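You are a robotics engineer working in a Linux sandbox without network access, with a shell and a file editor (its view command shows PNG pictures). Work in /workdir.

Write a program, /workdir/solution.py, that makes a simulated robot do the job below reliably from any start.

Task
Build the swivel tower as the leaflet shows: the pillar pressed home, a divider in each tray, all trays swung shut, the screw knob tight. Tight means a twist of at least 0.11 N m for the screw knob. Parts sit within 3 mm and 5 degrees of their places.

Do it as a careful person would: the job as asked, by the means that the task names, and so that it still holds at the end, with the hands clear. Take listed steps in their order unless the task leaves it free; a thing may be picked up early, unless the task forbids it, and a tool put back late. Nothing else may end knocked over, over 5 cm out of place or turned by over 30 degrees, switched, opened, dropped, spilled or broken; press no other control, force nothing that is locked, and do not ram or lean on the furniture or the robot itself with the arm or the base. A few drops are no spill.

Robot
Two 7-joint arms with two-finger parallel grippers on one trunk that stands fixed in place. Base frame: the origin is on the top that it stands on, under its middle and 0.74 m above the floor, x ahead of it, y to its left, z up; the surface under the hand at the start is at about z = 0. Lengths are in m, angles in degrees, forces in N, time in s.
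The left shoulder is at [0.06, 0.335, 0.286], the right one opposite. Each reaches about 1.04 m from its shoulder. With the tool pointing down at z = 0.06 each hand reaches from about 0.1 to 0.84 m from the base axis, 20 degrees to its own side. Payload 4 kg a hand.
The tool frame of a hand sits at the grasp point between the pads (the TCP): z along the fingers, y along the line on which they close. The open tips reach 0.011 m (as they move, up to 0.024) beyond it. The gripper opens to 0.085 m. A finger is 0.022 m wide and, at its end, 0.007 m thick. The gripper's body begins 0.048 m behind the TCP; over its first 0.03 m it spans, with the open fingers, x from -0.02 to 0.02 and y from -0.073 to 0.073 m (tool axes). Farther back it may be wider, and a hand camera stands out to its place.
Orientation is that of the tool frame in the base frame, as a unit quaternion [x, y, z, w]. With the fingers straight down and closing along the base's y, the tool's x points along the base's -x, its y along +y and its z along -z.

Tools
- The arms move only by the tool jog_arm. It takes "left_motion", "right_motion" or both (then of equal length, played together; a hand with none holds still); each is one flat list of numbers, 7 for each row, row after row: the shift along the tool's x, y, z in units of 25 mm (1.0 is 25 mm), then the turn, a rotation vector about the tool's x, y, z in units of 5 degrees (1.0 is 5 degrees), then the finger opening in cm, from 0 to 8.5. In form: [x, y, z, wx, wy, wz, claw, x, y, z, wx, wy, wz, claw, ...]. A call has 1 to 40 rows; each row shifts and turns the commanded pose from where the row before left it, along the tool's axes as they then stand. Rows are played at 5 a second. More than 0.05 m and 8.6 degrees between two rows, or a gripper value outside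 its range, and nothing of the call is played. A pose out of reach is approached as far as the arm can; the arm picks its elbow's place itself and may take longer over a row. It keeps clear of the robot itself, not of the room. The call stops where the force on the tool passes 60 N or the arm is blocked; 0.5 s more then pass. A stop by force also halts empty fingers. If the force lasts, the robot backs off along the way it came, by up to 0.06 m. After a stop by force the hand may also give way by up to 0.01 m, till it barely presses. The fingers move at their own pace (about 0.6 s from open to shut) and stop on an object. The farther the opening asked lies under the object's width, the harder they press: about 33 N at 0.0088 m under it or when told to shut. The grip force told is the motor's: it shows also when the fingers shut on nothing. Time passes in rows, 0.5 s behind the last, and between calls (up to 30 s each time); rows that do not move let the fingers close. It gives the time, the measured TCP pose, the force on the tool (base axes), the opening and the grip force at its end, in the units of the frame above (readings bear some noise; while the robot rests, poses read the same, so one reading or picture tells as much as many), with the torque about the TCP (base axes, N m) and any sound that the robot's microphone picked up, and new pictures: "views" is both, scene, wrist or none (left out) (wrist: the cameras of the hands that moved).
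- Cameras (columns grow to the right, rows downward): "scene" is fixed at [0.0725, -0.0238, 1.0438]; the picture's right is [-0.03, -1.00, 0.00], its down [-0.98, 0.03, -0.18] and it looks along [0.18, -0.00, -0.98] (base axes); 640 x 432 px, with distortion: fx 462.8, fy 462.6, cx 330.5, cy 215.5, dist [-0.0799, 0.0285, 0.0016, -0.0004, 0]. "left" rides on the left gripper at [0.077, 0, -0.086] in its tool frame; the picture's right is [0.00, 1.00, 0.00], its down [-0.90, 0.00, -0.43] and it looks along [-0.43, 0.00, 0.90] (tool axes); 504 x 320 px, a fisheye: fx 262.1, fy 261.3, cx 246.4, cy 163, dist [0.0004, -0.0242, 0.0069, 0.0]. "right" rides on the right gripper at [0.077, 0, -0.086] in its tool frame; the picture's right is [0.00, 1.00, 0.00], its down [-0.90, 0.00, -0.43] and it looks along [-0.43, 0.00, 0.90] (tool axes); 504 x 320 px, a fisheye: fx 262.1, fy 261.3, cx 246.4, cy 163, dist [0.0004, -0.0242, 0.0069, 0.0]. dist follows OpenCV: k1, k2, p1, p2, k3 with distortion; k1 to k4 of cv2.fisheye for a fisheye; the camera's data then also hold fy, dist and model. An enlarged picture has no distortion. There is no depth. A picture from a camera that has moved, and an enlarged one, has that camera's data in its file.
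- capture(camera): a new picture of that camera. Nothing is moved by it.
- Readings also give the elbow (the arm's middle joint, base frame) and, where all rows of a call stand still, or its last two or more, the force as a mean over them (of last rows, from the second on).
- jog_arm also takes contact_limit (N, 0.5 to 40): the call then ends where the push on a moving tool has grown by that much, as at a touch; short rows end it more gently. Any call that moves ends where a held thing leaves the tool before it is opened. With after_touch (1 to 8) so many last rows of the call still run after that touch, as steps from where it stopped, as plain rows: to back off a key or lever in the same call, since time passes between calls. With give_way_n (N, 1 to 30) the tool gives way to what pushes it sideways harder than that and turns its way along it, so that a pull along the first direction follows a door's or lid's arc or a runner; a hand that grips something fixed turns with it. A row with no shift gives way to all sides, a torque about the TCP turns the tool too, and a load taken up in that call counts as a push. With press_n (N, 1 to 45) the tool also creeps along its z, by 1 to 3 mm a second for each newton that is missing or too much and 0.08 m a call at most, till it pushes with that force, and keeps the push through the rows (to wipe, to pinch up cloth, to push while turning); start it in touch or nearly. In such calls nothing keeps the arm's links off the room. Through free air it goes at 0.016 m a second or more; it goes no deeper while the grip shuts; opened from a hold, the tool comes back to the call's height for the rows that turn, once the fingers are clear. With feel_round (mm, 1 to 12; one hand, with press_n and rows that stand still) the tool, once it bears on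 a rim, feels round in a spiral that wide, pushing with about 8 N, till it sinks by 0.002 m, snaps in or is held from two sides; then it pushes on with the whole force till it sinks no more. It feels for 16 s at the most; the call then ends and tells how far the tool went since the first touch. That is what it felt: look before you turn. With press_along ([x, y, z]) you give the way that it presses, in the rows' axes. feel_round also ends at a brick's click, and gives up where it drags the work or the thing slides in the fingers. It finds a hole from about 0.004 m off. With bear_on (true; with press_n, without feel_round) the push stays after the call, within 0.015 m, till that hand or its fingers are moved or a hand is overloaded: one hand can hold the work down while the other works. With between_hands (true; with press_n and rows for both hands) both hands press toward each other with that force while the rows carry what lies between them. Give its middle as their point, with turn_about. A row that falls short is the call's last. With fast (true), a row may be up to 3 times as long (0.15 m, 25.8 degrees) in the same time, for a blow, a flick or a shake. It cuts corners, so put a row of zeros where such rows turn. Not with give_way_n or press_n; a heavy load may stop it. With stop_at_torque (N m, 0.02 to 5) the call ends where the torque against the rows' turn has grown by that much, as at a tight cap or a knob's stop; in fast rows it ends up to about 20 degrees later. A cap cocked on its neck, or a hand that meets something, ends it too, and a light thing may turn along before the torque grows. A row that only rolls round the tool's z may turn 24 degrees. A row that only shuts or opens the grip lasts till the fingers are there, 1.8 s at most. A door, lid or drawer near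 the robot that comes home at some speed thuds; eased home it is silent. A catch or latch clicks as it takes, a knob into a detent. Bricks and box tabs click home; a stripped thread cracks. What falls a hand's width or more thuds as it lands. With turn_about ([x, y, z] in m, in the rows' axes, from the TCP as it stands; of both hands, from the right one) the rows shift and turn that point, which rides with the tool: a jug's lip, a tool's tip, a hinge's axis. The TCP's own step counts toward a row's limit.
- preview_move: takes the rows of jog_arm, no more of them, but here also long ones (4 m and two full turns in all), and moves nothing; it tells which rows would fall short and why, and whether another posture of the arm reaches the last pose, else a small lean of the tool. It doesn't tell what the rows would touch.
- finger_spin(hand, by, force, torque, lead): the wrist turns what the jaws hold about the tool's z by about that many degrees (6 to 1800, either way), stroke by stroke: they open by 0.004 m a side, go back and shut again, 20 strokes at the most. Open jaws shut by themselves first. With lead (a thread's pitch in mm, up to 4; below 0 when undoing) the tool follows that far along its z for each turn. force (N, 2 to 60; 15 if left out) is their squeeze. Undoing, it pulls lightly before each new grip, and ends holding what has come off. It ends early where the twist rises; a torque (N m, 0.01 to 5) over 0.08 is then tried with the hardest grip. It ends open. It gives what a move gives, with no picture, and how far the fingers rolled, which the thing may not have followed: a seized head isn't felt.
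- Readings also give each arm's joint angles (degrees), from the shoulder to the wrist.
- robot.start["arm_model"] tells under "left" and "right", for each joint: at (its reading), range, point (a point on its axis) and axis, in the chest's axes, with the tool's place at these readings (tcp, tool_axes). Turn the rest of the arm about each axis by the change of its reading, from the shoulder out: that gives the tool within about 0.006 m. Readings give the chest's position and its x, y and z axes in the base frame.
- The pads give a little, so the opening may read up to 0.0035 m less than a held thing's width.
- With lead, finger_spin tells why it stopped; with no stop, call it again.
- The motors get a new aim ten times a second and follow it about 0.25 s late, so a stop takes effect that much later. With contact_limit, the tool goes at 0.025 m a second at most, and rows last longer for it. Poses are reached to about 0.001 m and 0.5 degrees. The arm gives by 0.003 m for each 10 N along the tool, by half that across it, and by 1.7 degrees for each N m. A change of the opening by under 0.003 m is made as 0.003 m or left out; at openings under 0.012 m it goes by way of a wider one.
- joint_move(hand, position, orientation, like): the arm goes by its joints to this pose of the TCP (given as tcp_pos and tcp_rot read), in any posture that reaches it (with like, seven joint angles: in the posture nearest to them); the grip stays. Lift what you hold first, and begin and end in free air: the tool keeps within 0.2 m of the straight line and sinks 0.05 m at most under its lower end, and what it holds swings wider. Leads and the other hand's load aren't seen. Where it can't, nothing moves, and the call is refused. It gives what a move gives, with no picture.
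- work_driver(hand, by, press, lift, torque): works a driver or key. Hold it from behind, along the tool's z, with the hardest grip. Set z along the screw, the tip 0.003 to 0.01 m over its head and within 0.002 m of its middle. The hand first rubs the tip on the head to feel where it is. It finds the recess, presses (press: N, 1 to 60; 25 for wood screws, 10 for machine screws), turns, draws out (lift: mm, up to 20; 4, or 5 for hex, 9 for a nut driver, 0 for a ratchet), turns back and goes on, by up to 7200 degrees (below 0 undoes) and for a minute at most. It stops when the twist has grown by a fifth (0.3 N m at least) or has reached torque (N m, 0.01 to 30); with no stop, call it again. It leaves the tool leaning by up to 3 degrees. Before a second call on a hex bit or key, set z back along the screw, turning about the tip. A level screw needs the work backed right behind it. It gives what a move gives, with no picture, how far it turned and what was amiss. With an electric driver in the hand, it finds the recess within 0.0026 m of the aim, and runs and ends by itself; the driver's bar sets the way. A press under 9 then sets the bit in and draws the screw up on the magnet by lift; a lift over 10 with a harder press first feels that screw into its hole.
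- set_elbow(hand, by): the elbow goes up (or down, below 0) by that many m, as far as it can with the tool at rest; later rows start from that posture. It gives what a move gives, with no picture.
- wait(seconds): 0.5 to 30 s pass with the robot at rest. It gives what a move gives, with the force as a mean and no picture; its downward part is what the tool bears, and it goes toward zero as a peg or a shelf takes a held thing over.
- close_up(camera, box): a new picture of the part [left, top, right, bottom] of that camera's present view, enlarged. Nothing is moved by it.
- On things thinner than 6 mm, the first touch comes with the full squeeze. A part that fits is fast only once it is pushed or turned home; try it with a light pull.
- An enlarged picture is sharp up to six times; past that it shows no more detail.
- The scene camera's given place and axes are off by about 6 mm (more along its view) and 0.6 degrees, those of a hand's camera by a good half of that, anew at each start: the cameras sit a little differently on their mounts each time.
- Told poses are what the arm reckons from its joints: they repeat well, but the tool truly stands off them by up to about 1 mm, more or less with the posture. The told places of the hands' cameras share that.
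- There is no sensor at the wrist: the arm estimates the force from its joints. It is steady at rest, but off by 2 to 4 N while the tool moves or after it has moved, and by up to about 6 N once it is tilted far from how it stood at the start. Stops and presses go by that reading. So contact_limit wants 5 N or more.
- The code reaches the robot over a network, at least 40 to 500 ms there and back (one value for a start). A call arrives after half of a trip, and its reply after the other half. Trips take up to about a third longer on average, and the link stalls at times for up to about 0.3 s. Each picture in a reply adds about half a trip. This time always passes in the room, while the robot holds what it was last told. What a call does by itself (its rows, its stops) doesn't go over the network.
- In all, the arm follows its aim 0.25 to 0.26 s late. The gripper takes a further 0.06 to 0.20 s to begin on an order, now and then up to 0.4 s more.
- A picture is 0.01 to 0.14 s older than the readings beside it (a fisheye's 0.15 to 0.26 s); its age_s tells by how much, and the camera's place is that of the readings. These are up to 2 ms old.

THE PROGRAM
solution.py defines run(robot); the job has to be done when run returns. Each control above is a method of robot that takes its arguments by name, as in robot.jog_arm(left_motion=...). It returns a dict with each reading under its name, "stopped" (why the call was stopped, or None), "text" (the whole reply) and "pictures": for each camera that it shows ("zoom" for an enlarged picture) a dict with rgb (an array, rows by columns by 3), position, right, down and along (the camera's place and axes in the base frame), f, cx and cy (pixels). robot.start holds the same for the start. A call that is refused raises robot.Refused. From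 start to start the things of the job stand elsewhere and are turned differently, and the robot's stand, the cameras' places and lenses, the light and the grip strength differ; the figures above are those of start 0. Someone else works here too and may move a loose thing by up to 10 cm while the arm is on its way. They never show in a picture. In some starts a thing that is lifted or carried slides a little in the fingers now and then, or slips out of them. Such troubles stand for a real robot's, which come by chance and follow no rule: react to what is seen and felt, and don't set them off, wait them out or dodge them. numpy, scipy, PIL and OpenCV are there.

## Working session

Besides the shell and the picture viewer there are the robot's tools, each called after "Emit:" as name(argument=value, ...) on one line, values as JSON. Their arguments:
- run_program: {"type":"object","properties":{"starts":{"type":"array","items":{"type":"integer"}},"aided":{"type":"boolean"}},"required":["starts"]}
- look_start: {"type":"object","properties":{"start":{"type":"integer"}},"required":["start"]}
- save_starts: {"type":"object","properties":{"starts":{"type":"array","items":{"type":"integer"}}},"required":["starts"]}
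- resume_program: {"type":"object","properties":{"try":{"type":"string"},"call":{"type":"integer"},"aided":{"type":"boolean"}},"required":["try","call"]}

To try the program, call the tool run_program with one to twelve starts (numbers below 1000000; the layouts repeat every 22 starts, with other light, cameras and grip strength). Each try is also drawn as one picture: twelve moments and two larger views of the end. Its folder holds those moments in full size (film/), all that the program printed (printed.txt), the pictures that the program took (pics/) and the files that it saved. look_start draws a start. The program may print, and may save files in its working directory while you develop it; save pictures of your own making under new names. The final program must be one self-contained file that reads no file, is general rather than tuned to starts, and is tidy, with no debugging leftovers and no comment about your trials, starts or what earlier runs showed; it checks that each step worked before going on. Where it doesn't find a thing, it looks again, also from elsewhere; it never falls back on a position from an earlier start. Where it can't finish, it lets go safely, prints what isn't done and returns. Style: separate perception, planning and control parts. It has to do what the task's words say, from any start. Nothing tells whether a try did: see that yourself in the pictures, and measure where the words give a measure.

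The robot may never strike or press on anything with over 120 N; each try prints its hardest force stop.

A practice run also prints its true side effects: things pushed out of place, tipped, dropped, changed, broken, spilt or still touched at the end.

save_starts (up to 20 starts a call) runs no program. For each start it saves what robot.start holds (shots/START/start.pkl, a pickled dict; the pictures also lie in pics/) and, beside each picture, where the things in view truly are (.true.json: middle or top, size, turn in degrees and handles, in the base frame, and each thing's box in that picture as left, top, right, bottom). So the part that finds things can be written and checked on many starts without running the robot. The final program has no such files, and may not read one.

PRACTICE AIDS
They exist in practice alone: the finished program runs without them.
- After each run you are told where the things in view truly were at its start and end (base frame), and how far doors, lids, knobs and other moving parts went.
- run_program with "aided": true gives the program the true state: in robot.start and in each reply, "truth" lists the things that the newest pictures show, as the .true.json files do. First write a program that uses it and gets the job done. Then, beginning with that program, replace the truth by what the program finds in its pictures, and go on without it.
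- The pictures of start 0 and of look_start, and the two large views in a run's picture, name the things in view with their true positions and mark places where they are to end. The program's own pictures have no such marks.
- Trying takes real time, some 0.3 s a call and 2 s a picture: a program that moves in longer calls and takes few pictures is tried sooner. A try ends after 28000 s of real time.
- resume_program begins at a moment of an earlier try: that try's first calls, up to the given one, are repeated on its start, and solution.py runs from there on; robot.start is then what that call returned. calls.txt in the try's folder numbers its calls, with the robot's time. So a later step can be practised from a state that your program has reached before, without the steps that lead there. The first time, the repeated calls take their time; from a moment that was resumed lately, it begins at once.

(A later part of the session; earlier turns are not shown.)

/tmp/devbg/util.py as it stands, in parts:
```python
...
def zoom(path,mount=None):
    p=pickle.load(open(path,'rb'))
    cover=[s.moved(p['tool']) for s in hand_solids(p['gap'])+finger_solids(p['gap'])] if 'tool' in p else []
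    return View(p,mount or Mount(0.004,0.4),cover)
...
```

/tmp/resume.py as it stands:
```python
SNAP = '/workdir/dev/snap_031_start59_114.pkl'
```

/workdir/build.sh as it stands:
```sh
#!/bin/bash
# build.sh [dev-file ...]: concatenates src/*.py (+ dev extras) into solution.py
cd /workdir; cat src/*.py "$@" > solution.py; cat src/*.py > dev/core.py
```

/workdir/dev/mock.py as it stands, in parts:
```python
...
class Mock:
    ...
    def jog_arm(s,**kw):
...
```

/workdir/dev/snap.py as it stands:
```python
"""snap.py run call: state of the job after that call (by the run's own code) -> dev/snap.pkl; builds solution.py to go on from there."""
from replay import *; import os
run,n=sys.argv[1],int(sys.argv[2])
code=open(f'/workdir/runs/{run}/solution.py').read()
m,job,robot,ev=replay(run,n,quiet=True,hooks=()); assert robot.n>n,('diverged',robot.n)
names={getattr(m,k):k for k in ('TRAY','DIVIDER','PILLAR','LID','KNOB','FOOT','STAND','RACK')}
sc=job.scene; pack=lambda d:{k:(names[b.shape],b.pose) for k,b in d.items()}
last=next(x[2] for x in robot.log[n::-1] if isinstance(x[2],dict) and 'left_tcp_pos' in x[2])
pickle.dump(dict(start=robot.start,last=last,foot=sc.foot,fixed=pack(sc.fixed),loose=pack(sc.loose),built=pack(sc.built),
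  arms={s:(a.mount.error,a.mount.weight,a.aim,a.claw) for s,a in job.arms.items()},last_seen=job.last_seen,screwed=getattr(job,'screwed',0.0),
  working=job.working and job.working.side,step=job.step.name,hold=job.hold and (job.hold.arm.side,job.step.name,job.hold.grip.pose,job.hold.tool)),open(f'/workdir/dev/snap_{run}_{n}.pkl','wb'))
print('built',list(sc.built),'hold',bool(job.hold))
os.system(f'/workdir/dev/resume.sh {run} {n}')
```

View /workdir/dev/v.png

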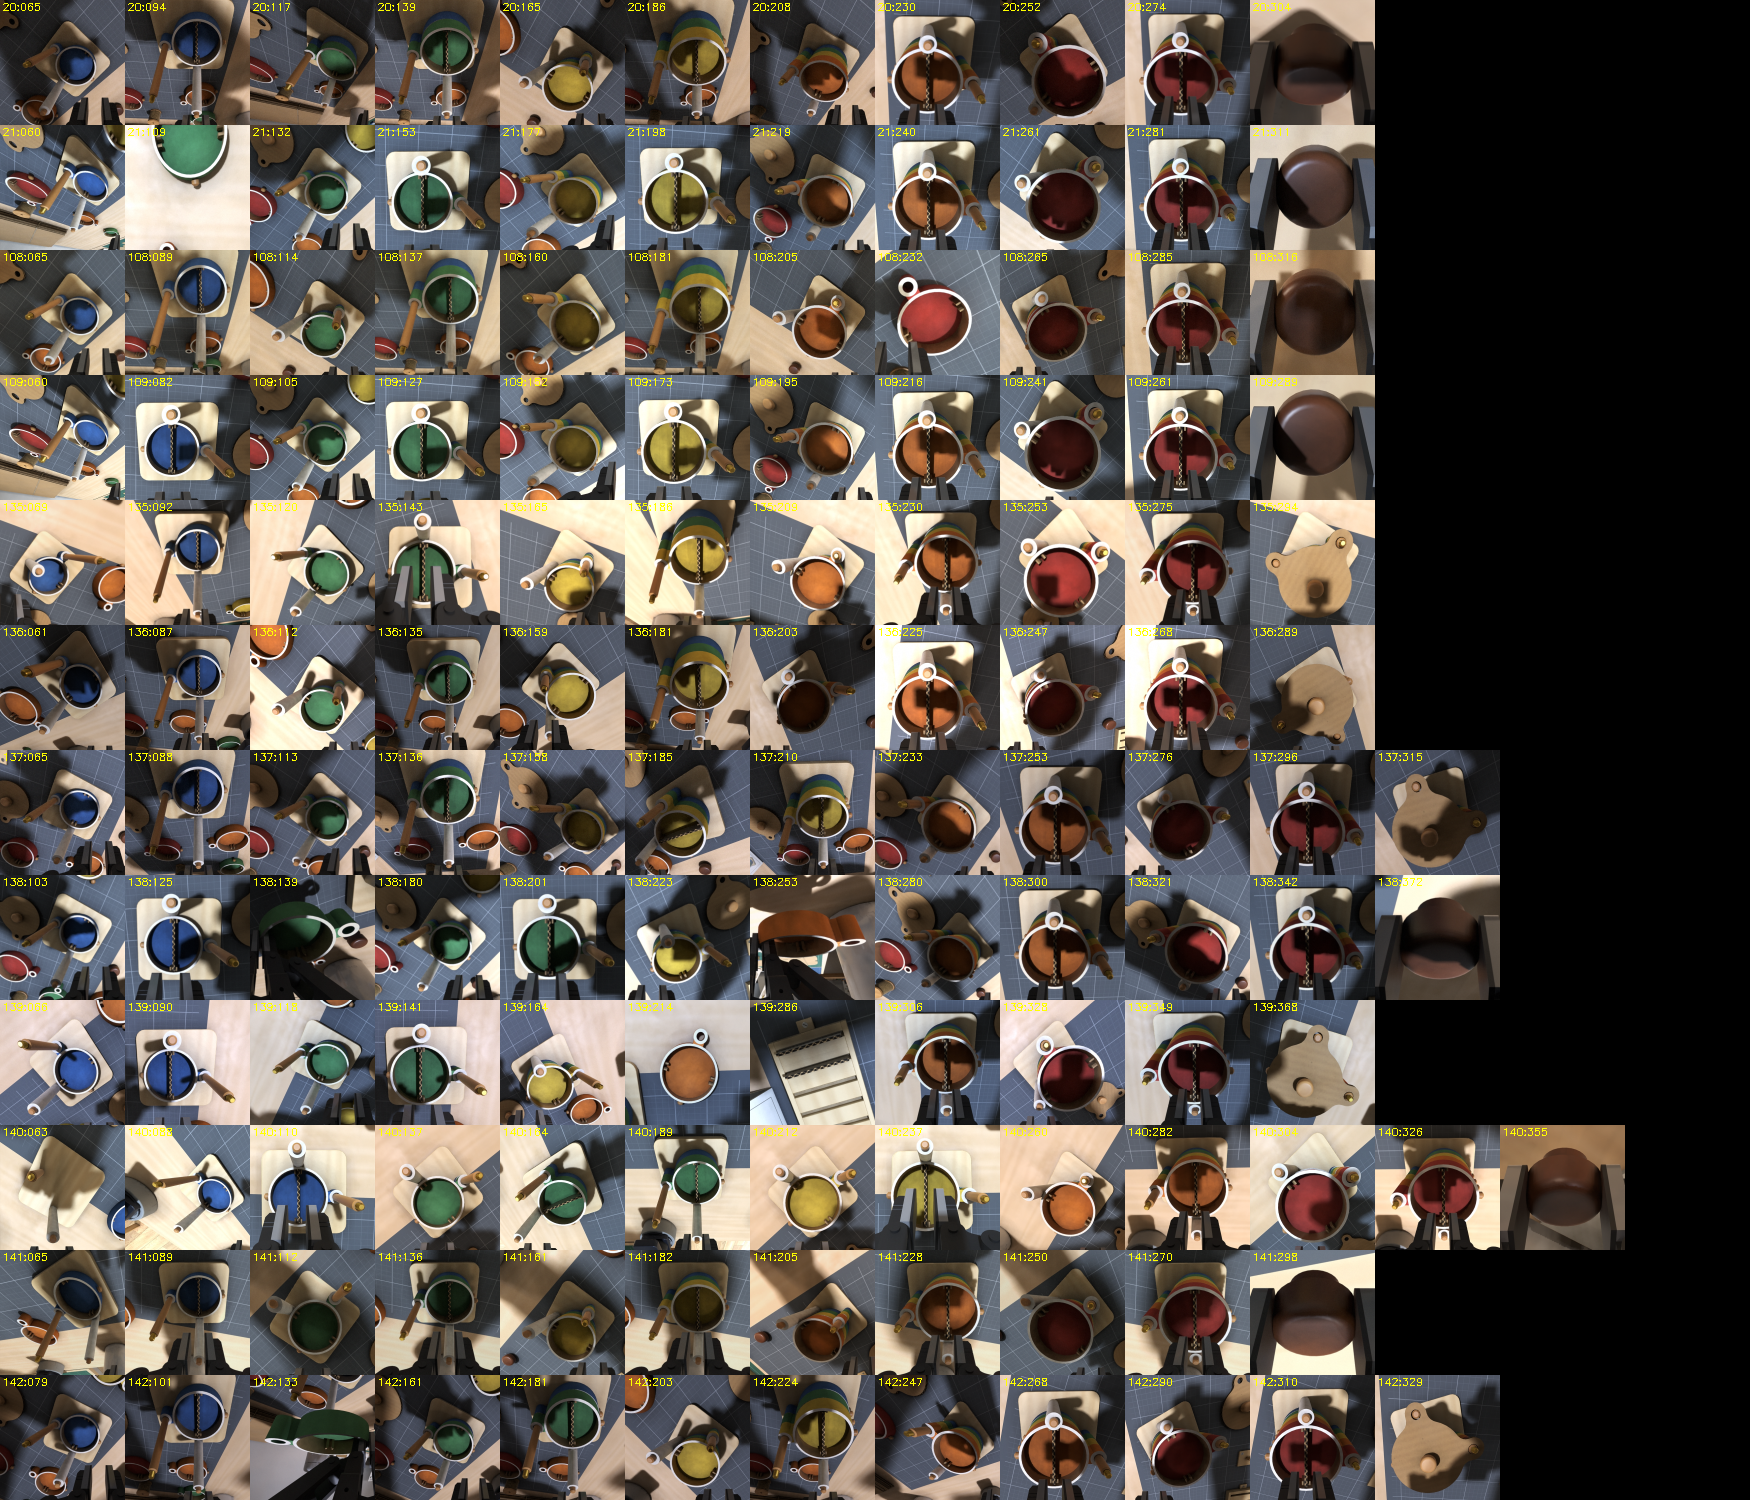

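```bash
cd /workdir/dev; cat > fin2.py <<'E'
import glob,cv2,numpy as np,os
rows=[]
for s,a,b in ((21,70,95),(108,215,232),(138,230,253),(139,172,200)):
    fs=[f for f in sorted(glob.glob(f'../runs/039_start{s}/pics/*zoom.png')) if a<=int(os.path.basename(f)[:3])<=b][:6]
    t=[]
    for f in fs:
        im=cv2.imread(f); h,w=im.shape[:2]; k=200/max(h,w); im=cv2.resize(im,None,fx=k,fy=k,interpolation=cv2.INTER_AREA)
        c=np.zeros((200,200,3),np.uint8); c[:im.shape[0],:im.shape[1]]=im[:200,:200]
        cv2.putText(c,f'{s}:'+os.path.basename(f)[:3],(2,12),0,0.45,(0,255,255),1); t.append(c)
    t+=[np.zeros((200,200,3),np.uint8)]*(6-len(t)); rows.append(np.hstack(t))
cv2.imwrite('v.png',np.vstack(rows))
E
python3 fin2.py; cat exp_knob.py; cat resume.sh; tail -45 ../runs/039_start142/calls.txt | tr '\n' ';'
```

```text
def run(robot):
    log = _load('/workdir/runs/011_start0/log.pkl')
    class R:
        start = log[0][2]
        def __getattr__(s, n): return getattr(robot, n)
    arm = Arm(R(), 'left'); arm.read(log[285][2]); arm.aim = arm.pose; arm.claw = 0.044
    def show(tag, r):
        T = {t['name']: t for t in r.get('truth', [])}
        k, f = T.get('screw knob'), T.get('tower foot')
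        print(tag, f"t{r['clock']:.1f}", (arm.pose[:3, 3] / MM).round(1).tolist(), round(yaw_of(arm.pose)), f"q3 {np.degrees(arm.joints[2]):.0f} q7 {np.degrees(arm.joints[6]):.0f} g{arm.gap/MM:.1f}", 'F', r['left_wrist_force'], 'Tz', r['left_ft_torque'][2], (r['stopped'] or '')[:90], r.get('heard', ''),
              k and ((np.array(k['centre']) / MM).round().astype(int).tolist(), k['yaw'], k['tilt']), f and f['yaw'])
    def roll(a, step=23, **kw):
        n = int(np.ceil(abs(a) / step))
        return arm.play([arm.aim @ turn_z(a * (k + 1) / n) for k in range(n)], **kw)
    axis = shift(0.2485, -0.012)
    def at(z, yaw): return axis @ shift(z=z) @ turn_z(yaw) @ DOWN
    y0 = yaw_of(arm.pose @ DOWN)
    arm.move(at(0.21, y0))
    q7 = np.degrees(arm.joints[6])
    r, _ = roll(-(q7 + 100)); show('wound', r)
    y0 = yaw_of(arm.aim @ DOWN)
    for stroke in range(3):
        arm.move(at(0.1755, y0), 0.01)
        arm.claw = 0; r, _ = arm.play([arm.aim]); show('grip', r)
        r, _ = arm.play([arm.aim] * 8, press_n=12); show('press', r)
        for k in range(12):
            r, _ = arm.play([arm.aim @ turn_z(7), arm.aim @ turn_z(14)] + [arm.aim @ turn_z(20)] * 3, press_n=12); show('turn', r)
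        arm.claw = 0.044; r, _ = arm.play([arm.aim]); show('open', r)
        arm.aim = arm.pose
        r, _ = roll(-240); show('back', r); arm.aim = arm.pose
#!/bin/bash
# resume.sh run call  (needs dev/snap.py run call once)
cd /workdir; echo "SNAP = '/workdir/dev/snap_$1_$2.pkl'" > /tmp/resume.py; ./build.sh dev/rec.py /tmp/resume.py ${@:3}
374 687.1 s jog_arm;375 688.9 s jog_arm;376 694.4 s jog_arm;377 694.5 s capture;378 696.3 s jog_arm;379 696.4 s capture;380 698.2 s jog_arm;381 698.3 s capture;382 700.1 s jog_arm;383 700.2 s capture;384 702.0 s jog_arm;385 702.1 s capture;386 703.9 s jog_arm;387 704.0 s capture;388 706.0 s jog_arm;389 707.0 s jog_arm;390 711.5 s jog_arm;391 712.5 s jog_arm;392 713.5 s jog_arm;393 715.3 s jog_arm;394 716.7 s jog_arm;395 716.8 s capture;396 718.7 s jog_arm;397 718.8 s capture;398 720.7 s jog_arm;399 720.8 s capture;400 722.6 s jog_arm;401 723.6 s jog_arm;402 725.1 s jog_arm;403 726.1 s jog_arm;404 727.1 s jog_arm;405 728.9 s jog_arm;406 730.3 s jog_arm;407 730.4 s capture;408 732.2 s jog_arm;409 733.2 s jog_arm;410 734.2 s jog_arm;411 735.2 s jog_arm;412 736.4 s jog_arm;413 738.2 s jog_arm;414 739.6 s jog_arm;415 739.7 s capture;416 741.5 s jog_arm;417 742.5 s jog_arm;418 743.7 s jog_arm;
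```

View /workdir/dev/v.png

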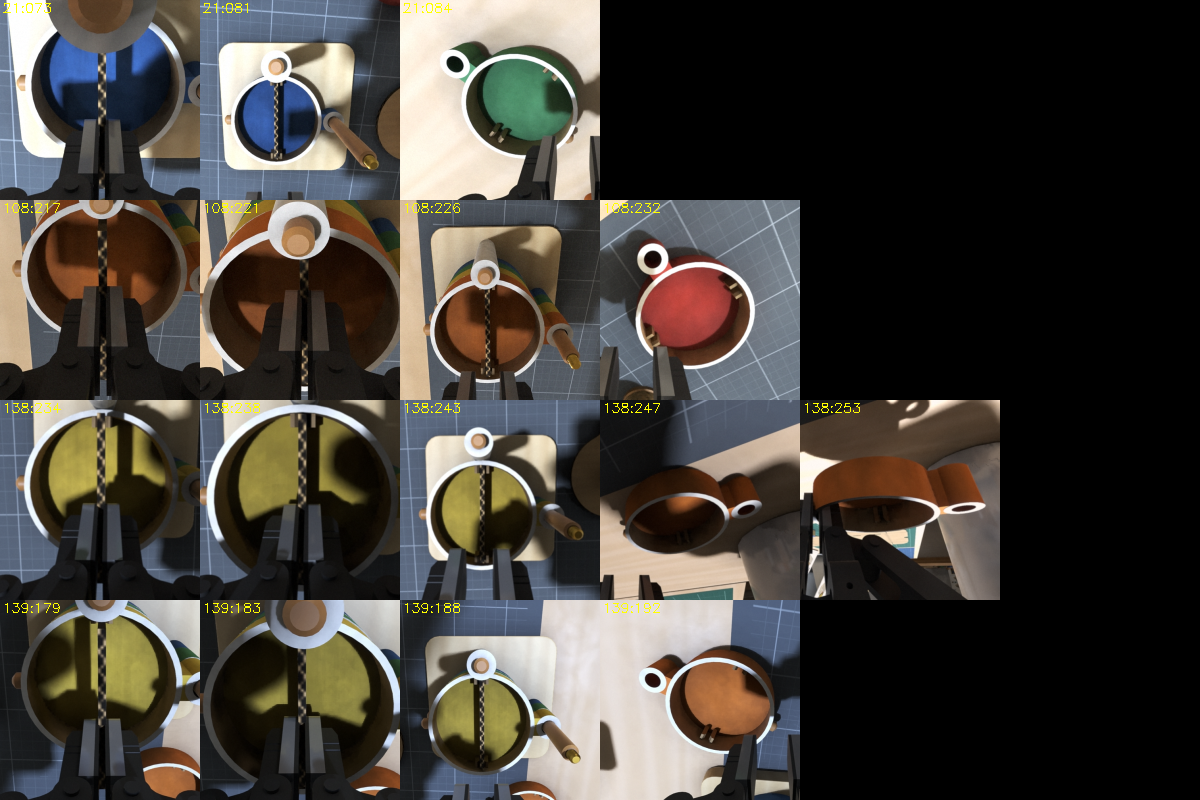

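```bash
cd /workdir; cat src/50_control.py
```

```text
# ======================================================================================
# Control
# ======================================================================================

class Arm:
    """One arm with its gripper and its camera."""
    WIDE, TOUCH, HARDEST_TWIST = 85 * MM, 7, 0.4

    def __init__(self, robot, side):
        self.robot, self.side = robot, side
        start = robot.start
        chest = shift(*start["chest position"])
        chest[:3, :3] = np.array(start["chest axes"]).T
        self.chain, self.heard = Chain(start["arm_model"][side], chest), ""
        self.read(start)
        self.aim, self.claw = self.pose, self.WIDE
        self.lens, self.mount = start["pictures"][side], Mount()
        self.eye = inv(self.pose) @ told_pose(self.lens)

    def read(self, reply):
        side = self.side
        self.pose = shift(*reply[f"{side}_tcp_pos"])
        self.pose[:3, :3] = Rotation.from_quat(reply[f"{side}_tcp_rot"]).as_matrix()
        self.joints = np.radians(reply[f"{side}_joint angles"])
        self.elbow = np.array(reply[f"{side}_elbow"])
        self.gap, self.squeeze = reply[f"{side}_finger_gap"], reply[f"{side}_grasp_force"]
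        self.heard += str(reply.get("heard", ""))
        return reply

    def balls(self):
        return self.chain.balls([self.pose], self.elbow[None])

    def rows(self, poses):
        """The flat list of rows that leads from the present aim through some poses."""
        steps = np.array([step_between(a, b) for a, b in zip([self.aim, *poses], poses)])
        return np.c_[steps[:, :3] / 0.025, np.degrees(steps[:, 3:]) / 5,
                     np.full(len(poses), self.claw * 100)].ravel().tolist()

    def note(self, reply, aim):
        """Takes in the reply to rows that led to `aim`; tells why they fell short, if they did."""
        self.read(reply)
        short = reply["stopped"] or ("out of reach" if "out of reach" in reply["text"] else None)
        self.aim = self.pose if short else aim
        return short

    def play(self, poses, **options):
        """Plays rows through some poses; gives the last reply and why they fell short, if so."""
        for first in range(0, len(poses), 40):
            part = poses[first:first + 40]
            reply = self.robot.jog_arm(**{f"{self.side}_motion": self.rows(part)}, **options)
            short = self.note(reply, part[-1])
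            if short:
                break
        return reply, short

    def trim(self):
        """In free air the tool rests within a step of its aim, which keeps the aim known."""
        off = np.clip(self.aim[:3, 3] - self.pose[:3, 3], -0.65 * MM, 0.65 * MM)
        twist = np.clip(rotation_vector(self.aim @ inv(self.pose)), -0.005, 0.005)
        self.aim = turn(twist) @ self.pose
        self.aim[:3, 3] = self.pose[:3, 3] + off

    def follow(self, poses):
        """Goes through free air and comes to rest."""
        short = self.play([*poses, poses[-1]])[1]
        if short:
            raise Trouble(f"the {self.side} arm fell short: {short}")
        self.trim()

    def take(self, route):
        for way, joints in route.legs:
            if joints is None:
                self.follow(way)
            else:
                self.swing(way, joints)

    def swing(self, pose, joints):
        """Goes to a pose by the joints."""
        try:
            reply = self.robot.joint_move(
                hand=self.side, position=pose[:3, 3].tolist(), like=np.degrees(joints).tolist(),
                orientation=Rotation.from_matrix(pose[:3, :3]).as_quat().tolist())
        except self.robot.Refused:
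            self.chain.refused.append(joints)
            raise
        short = self.note(reply, pose)
        if short:
            raise Trouble(f"the {self.side} arm fell short: {short}")
        self.trim()
        self.move(pose)

    def move(self, pose, step=0.048):
        self.follow(glide(self.aim, pose, step))

    def rise(self, height, step=0.02):
        self.move(shift(z=height) @ self.aim, step)

    def feel(self, poses):
        """Goes through poses as far as the way is free; tells whether it touched something."""
        short = self.play(poses, contact_limit=self.TOUCH)[1]
        if short and "force" not in short:
            raise Trouble(f"the {self.side} arm fell short: {short}")
        return bool(short)

    def reach(self, pose, step=5 * MM):
        return self.feel(glide(self.aim, pose, step, 2))

    def press(self, force, seconds, **options):
        """Pushes straight down with a force."""
        along = (-self.pose[2, :3]).tolist()
        self.play([self.aim] * round(5 * seconds), press_n=force, press_along=along, **options)
        self.aim = self.pose

    def set_jaws(self, opening):
        self.claw = opening
        self.play([self.aim])

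    def holds(self, grip):
        return self.claw == 0 and abs(self.gap - grip.width) < max(0.15 * grip.width, 2.2 * MM)

    def twist(self, axis, angle, force):
        """Presses down and turns clockwise round an upright axis; tells if torque stopped it."""
        angles = np.linspace(0, angle, int(np.ceil(angle / 8)) + 1)
        poses = [axis @ turn_z(-angle) @ inv(axis) @ self.aim for angle in (0, *angles)]
        short = self.play(poses, press_n=force, stop_at_torque=self.HARDEST_TWIST)[1]
        self.aim = self.pose
        if short and "torque" not in short:
            raise Trouble(f"the {self.side} arm fell short: {short}")
        return bool(short)

    def roll_to(self, roll):
        """Rolls the tool on the spot, the way that the last joint allows."""
        angle = roll - self.chain.roll(self.aim)
        shares = np.linspace(0, 1, int(abs(angle) / 20) + 2)[1:]
        self.follow([self.aim @ turn_z(share * angle) for share in shares])

    def camera(self, pose):
        """The hand's camera as it would stand with the tool at a pose."""
        return Camera(self.lens, pose @ self.eye, self.mount, hand_at(pose, self.gap))

    def view(self, picture):
        return View(picture, self.mount, hand_at(self.pose, self.gap))

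    def glance(self):
        return self.view(self.robot.capture(camera=self.side)["pictures"][self.side])

    def close_up(self, points, margin=12):
        """An enlarged view of some points."""
        camera = self.camera(self.pose)
        pixels = np.clip(camera.project(points)[0], 0, camera.size)
        middle = (pixels.min(0) + pixels.max(0)) / 2
        half = np.maximum(np.ptp(pixels, axis=0) / 2 + margin, 42)
        corners = np.clip([middle - half, middle + half], 0, camera.size).astype(int)
        reply = self.robot.close_up(camera=self.side, box=corners.ravel().tolist())
        return self.view(reply["pictures"]["zoom"])


def follow_together(robot, paths):
    """Plays a path for each of both arms at the same time and brings them to rest."""
    count = max(len(poses) for poses in paths.values()) + 1
    paths = {arm: poses + poses[-1:] * (count - len(poses)) for arm, poses in paths.items()}
    for first in range(0, count, 40):
        parts = {arm: poses[first:first + 40] for arm, poses in paths.items()}
        reply = robot.jog_arm(**{f"{arm.side}_motion": arm.rows(parts[arm]) for arm in parts})
        if any([arm.note(reply, part[-1]) for arm, part in parts.items()]):
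            return
    for arm in paths:
        arm.trim()
```

```bash
cd /workdir; cp solution.py dev/final_039.py; cmp solution.py runs/039_start20/solution.py && echo same; tail -14 runs/039_start20/calls.txt | tr '\n' ';'
cat > solution.py <<'E'
import numpy as np
def run(robot):
    s = robot.start
    side = max(("left", "right"), key=lambda h: s[f"{h}_grasp_force"])
    print(side, "gap", s[f"{side}_finger_gap"], "grip", s[f"{side}_grasp_force"])
    f = float(np.clip(0.37 * s[f"{side}_grasp_force"], 7, 12))
    def go(tag, angle, **kw):
        rows = [0, 0, 0, 0, 0, angle / 5, 0] + [0] * 7 * 4
        r = robot.jog_arm(**{f"{side}_motion": rows}, press_n=f, views="wrist", **kw)
        T = {t["name"]: t for t in r.get("truth", [])}
        y = [T[n]["yaw"] if n in T else None for n in ("screw knob", "tower lid", "tower foot")]
        print(tag, "Tz", r[f"{side}_ft_torque"][2], "Fz", r[f"{side}_wrist_force"][2],
              "z", r[f"{side}_tcp_pos"][2], "q7", r[f"{side}_joint angles"][6], "yaws", y)
    go("press", 0); go("press", 0)
    for k in range(8):
        go("turn", 2)
E
```

```text
same
363 641.5 s capture;364 643.3 s jog_arm;365 645.0 s jog_arm;366 649.4 s jog_arm;367 650.4 s jog_arm;368 651.4 s jog_arm;369 653.1 s jog_arm;370 654.5 s jog_arm;371 654.6 s capture;372 656.3 s jog_arm;373 656.4 s capture;374 658.2 s jog_arm;375 659.2 s jog_arm;376 660.4 s jog_arm;
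```

Emit:
resume_program(try="039_start142", call=412, aided=true)

```text
start 142: the program ran to its end; ended at 753 s after 10 calls; force stops 0; side effects: tower knob is still touched; picture: runs/040_start142/film.png
truly, at the start (base frame, m): tower foot middle [0.236, -0.008, 0.076], turned -77.0 degrees; blue round tray middle [0.067, -0.183, 0.012], turned -48.0 degrees; white divider middle [0.43, -0.183, 0.018], turned 0.0 degrees; green round tray middle [0.183, 0.285, 0.012], turned -100.0 degrees; white divider middle [0.43, -0.209, 0.018], turned 0.0 degrees; yellow round tray middle [0.258, -0.155, 0.012], turned 76.0 degrees; white divider middle [0.43, -0.235, 0.018], turned 0.0 degrees; orange round tray middle [0.216, 0.151, 0.012], turned -90.0 degrees; white divider middle [0.43, -0.261, 0.018], turned 0.0 degrees; red round tray middle [0.365, 0.182, 0.012], turned -83.0 degrees; white divider middle [0.43, -0.287, 0.018], turned 0.0 degrees; tower lid middle [0.404, 0.046, 0.012], turned -76.0 degrees; white pillar middle [0.425, -0.08, 0.068], turned -90.0 degrees; screw knob middle [0.179, -0.262, 0.011], turned 13.0 degrees; leaflet middle [0.585, -0.055, 0.133], turned -89.0 degrees; jute twine reel middle [0.345, 0.265, 0.022], turned -90.0 degrees
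truly, at the end (base frame, m): tower foot middle [0.24, -0.005, 0.076], turned -76.0 degrees; blue round tray middle [0.239, -0.012, 0.027], turned -76.0 degrees; green round tray middle [0.239, -0.012, 0.051], turned -75.0 degrees; yellow round tray middle [0.239, -0.012, 0.075], turned -75.0 degrees; orange round tray middle [0.239, -0.012, 0.099], turned -75.0 degrees; red round tray middle [0.239, -0.012, 0.123], turned -76.0 degrees; tower lid middle [0.241, -0.002, 0.148], turned -75.0 degrees; white pillar middle [0.221, 0.034, 0.08], turned -107.0 degrees; screw knob middle [0.283, -0.001, 0.154], turned 59.0 degrees; sloping panel middle [0.305, -0.489, 0.043], turned -90.0 degrees; medium slotted panel middle [0.42, -0.65, 0.03], turned -90.0 degrees; low slotted panel middle [0.386, -0.65, 0.023], turned -90.0 degrees; tall slotted panel middle [0.454, -0.65, 0.037], turned -90.0 degrees; leaflet middle [0.585, -0.055, 0.133], turned -89.0 degrees; sloping panel middle [0.305, -0.455, 0.043], turned -90.0 degrees; jute twine reel middle [0.345, 0.265, 0.022], turned -90.0 degrees
left gap 0.0271 grip 35.0
press Tz 0.06 Fz 11.0 z 0.174 q7 -71.5 yaws [59.0, -75.0, -75.0]
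press Tz 0.05 Fz 10.7 z 0.174 q7 -71.5 yaws [59.0, -75.0, -75.0]
turn Tz 0.31 Fz 11.7 z 0.1738 q7 -70.7 yaws [59.0, -75.0, -76.0]
turn Tz 0.14 Fz 11.0 z 0.173 q7 -68.4 yaws [59.0, -75.0, -76.0]
turn Tz 0.17 Fz 13.6 z 0.1725 q7 -67.0 yaws [59.0, -75.0, -76.0]
turn Tz 0.21 Fz 10.8 z 0.1721 q7 -64.8 yaws [59.0, -75.0, -76.0]
turn Tz 0.19 Fz 13.4 z 0.1716 q7 -63.3 yaws [59.0, -75.0, -76.0]
turn Tz 0.21 Fz 11.3 z 0.1711 q7 -61.5 yaws [59.0, -75.0, -76.0]
turn Tz 0.26 Fz 10.8 z 0.1707 q7 -60.0 yaws [59.0, -75.0, -76.0]
turn Tz 0.11 Fz 12.0 z 0.1699 q7 -58.0 yaws [59.0, -75.0, -76.0]
```

Emit:
resume_program(try="039_start20", call=368, aided=true)

```text
start 20: the program ran to its end; ended at 668 s after 10 calls; force stops 0; side effects: tower knob is still touched; picture: runs/041_start20/film.png
truly, at the start (base frame, m): tower foot middle [0.276, 0.043, 0.076], turned -86.0 degrees; blue round tray middle [0.209, -0.162, 0.012], turned -163.0 degrees; white divider middle [0.48, -0.133, 0.018], turned 0.0 degrees; green round tray middle [0.231, 0.337, 0.012], turned -91.0 degrees; white divider middle [0.48, -0.159, 0.018], turned 0.0 degrees; yellow round tray middle [0.33, -0.19, 0.012], turned -170.0 degrees; white divider middle [0.48, -0.185, 0.018], turned 0.0 degrees; orange round tray middle [0.254, 0.202, 0.012], turned -63.0 degrees; white divider middle [0.48, -0.211, 0.018], turned 0.0 degrees; red round tray middle [0.463, 0.231, 0.012], turned -88.0 degrees; white divider middle [0.48, -0.237, 0.018], turned 0.0 degrees; tower lid middle [0.456, 0.074, 0.012], turned 109.0 degrees; white pillar middle [0.475, -0.03, 0.068], turned -90.0 degrees; screw knob middle [0.112, 0.048, 0.011], turned 44.0 degrees; jute twine reel middle [0.395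, 0.315, 0.022], turned -90.0 degrees; big cardboard bundle middle [0.465, 0.57, 0.018], turned -90.0 degrees
truly, at the end (base frame, m): tower foot middle [0.278, 0.048, 0.076], turned -92.0 degrees; blue round tray middle [0.276, 0.041, 0.027], turned -91.0 degrees; white divider middle [0.27, 0.041, 0.028], turned 89.0 degrees; green round tray middle [0.275, 0.042, 0.051], turned -92.0 degrees; white divider middle [0.269, 0.042, 0.052], turned 88.0 degrees; yellow round tray middle [0.275, 0.042, 0.075], turned -92.0 degrees; white divider middle [0.268, 0.043, 0.076], turned 88.0 degrees; orange round tray middle [0.275, 0.042, 0.099], turned -92.0 degrees; white divider middle [0.269, 0.043, 0.1], turned 88.0 degrees; red round tray middle [0.276, 0.041, 0.123], turned -92.0 degrees; white divider middle [0.27, 0.042, 0.124], turned 88.0 degrees; tower lid middle [0.281, 0.05, 0.148], turned -91.0 degrees; white pillar middle [0.27, 0.091, 0.08], turned -107.0 degrees; screw knob middle [0.321, 0.04, 0.154], turned 118.0 degrees; jute twine reel middle [0.395, 0.315, 0.022], turned -90.0 degrees; big cardboard bundle middle [0.465, 0.57, 0.018], turned -90.0 degrees
right gap 0.0272 grip 37.0
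press Tz 0.03 Fz 11.8 z 0.1743 q7 66.9 yaws [132.0, -87.0, -88.0]
press Tz 0.03 Fz 11.8 z 0.1743 q7 66.9 yaws [132.0, -87.0, -88.0]
turn Tz 0.04 Fz 11.2 z 0.1743 q7 65.4 yaws [130.0, -87.0, -88.0]
turn Tz 0.04 Fz 13.4 z 0.1743 q7 63.6 yaws [128.0, -87.0, -88.0]
turn Tz -0.05 Fz 13.5 z 0.1743 q7 62.0 yaws [126.0, -87.0, -88.0]
turn Tz -0.01 Fz 10.8 z 0.1743 q7 60.1 yaws [124.0, -87.0, -88.0]
turn Tz 0.08 Fz 13.7 z 0.1742 q7 58.2 yaws [122.0, -87.0, -88.0]
turn Tz 0.15 Fz 11.9 z 0.1741 q7 56.7 yaws [121.0, -88.0, -89.0]
turn Tz 0.27 Fz 11.2 z 0.174 q7 55.0 yaws [119.0, -90.0, -90.0]
turn Tz 0.18 Fz 12.2 z 0.1741 q7 53.2 yaws [118.0, -91.0, -92.0]
```

```bash
cd /workdir; ./build.sh; cmp solution.py runs/039_start20/solution.py && cmp solution.py runs/039_start142/solution.py && echo "identical to the tested file"; grep -c "truth\|pickle\|open(" solution.py; tail -3 solution.py
```

```text
identical to the tested file
0

def run(robot):
    Job(robot).run()
```

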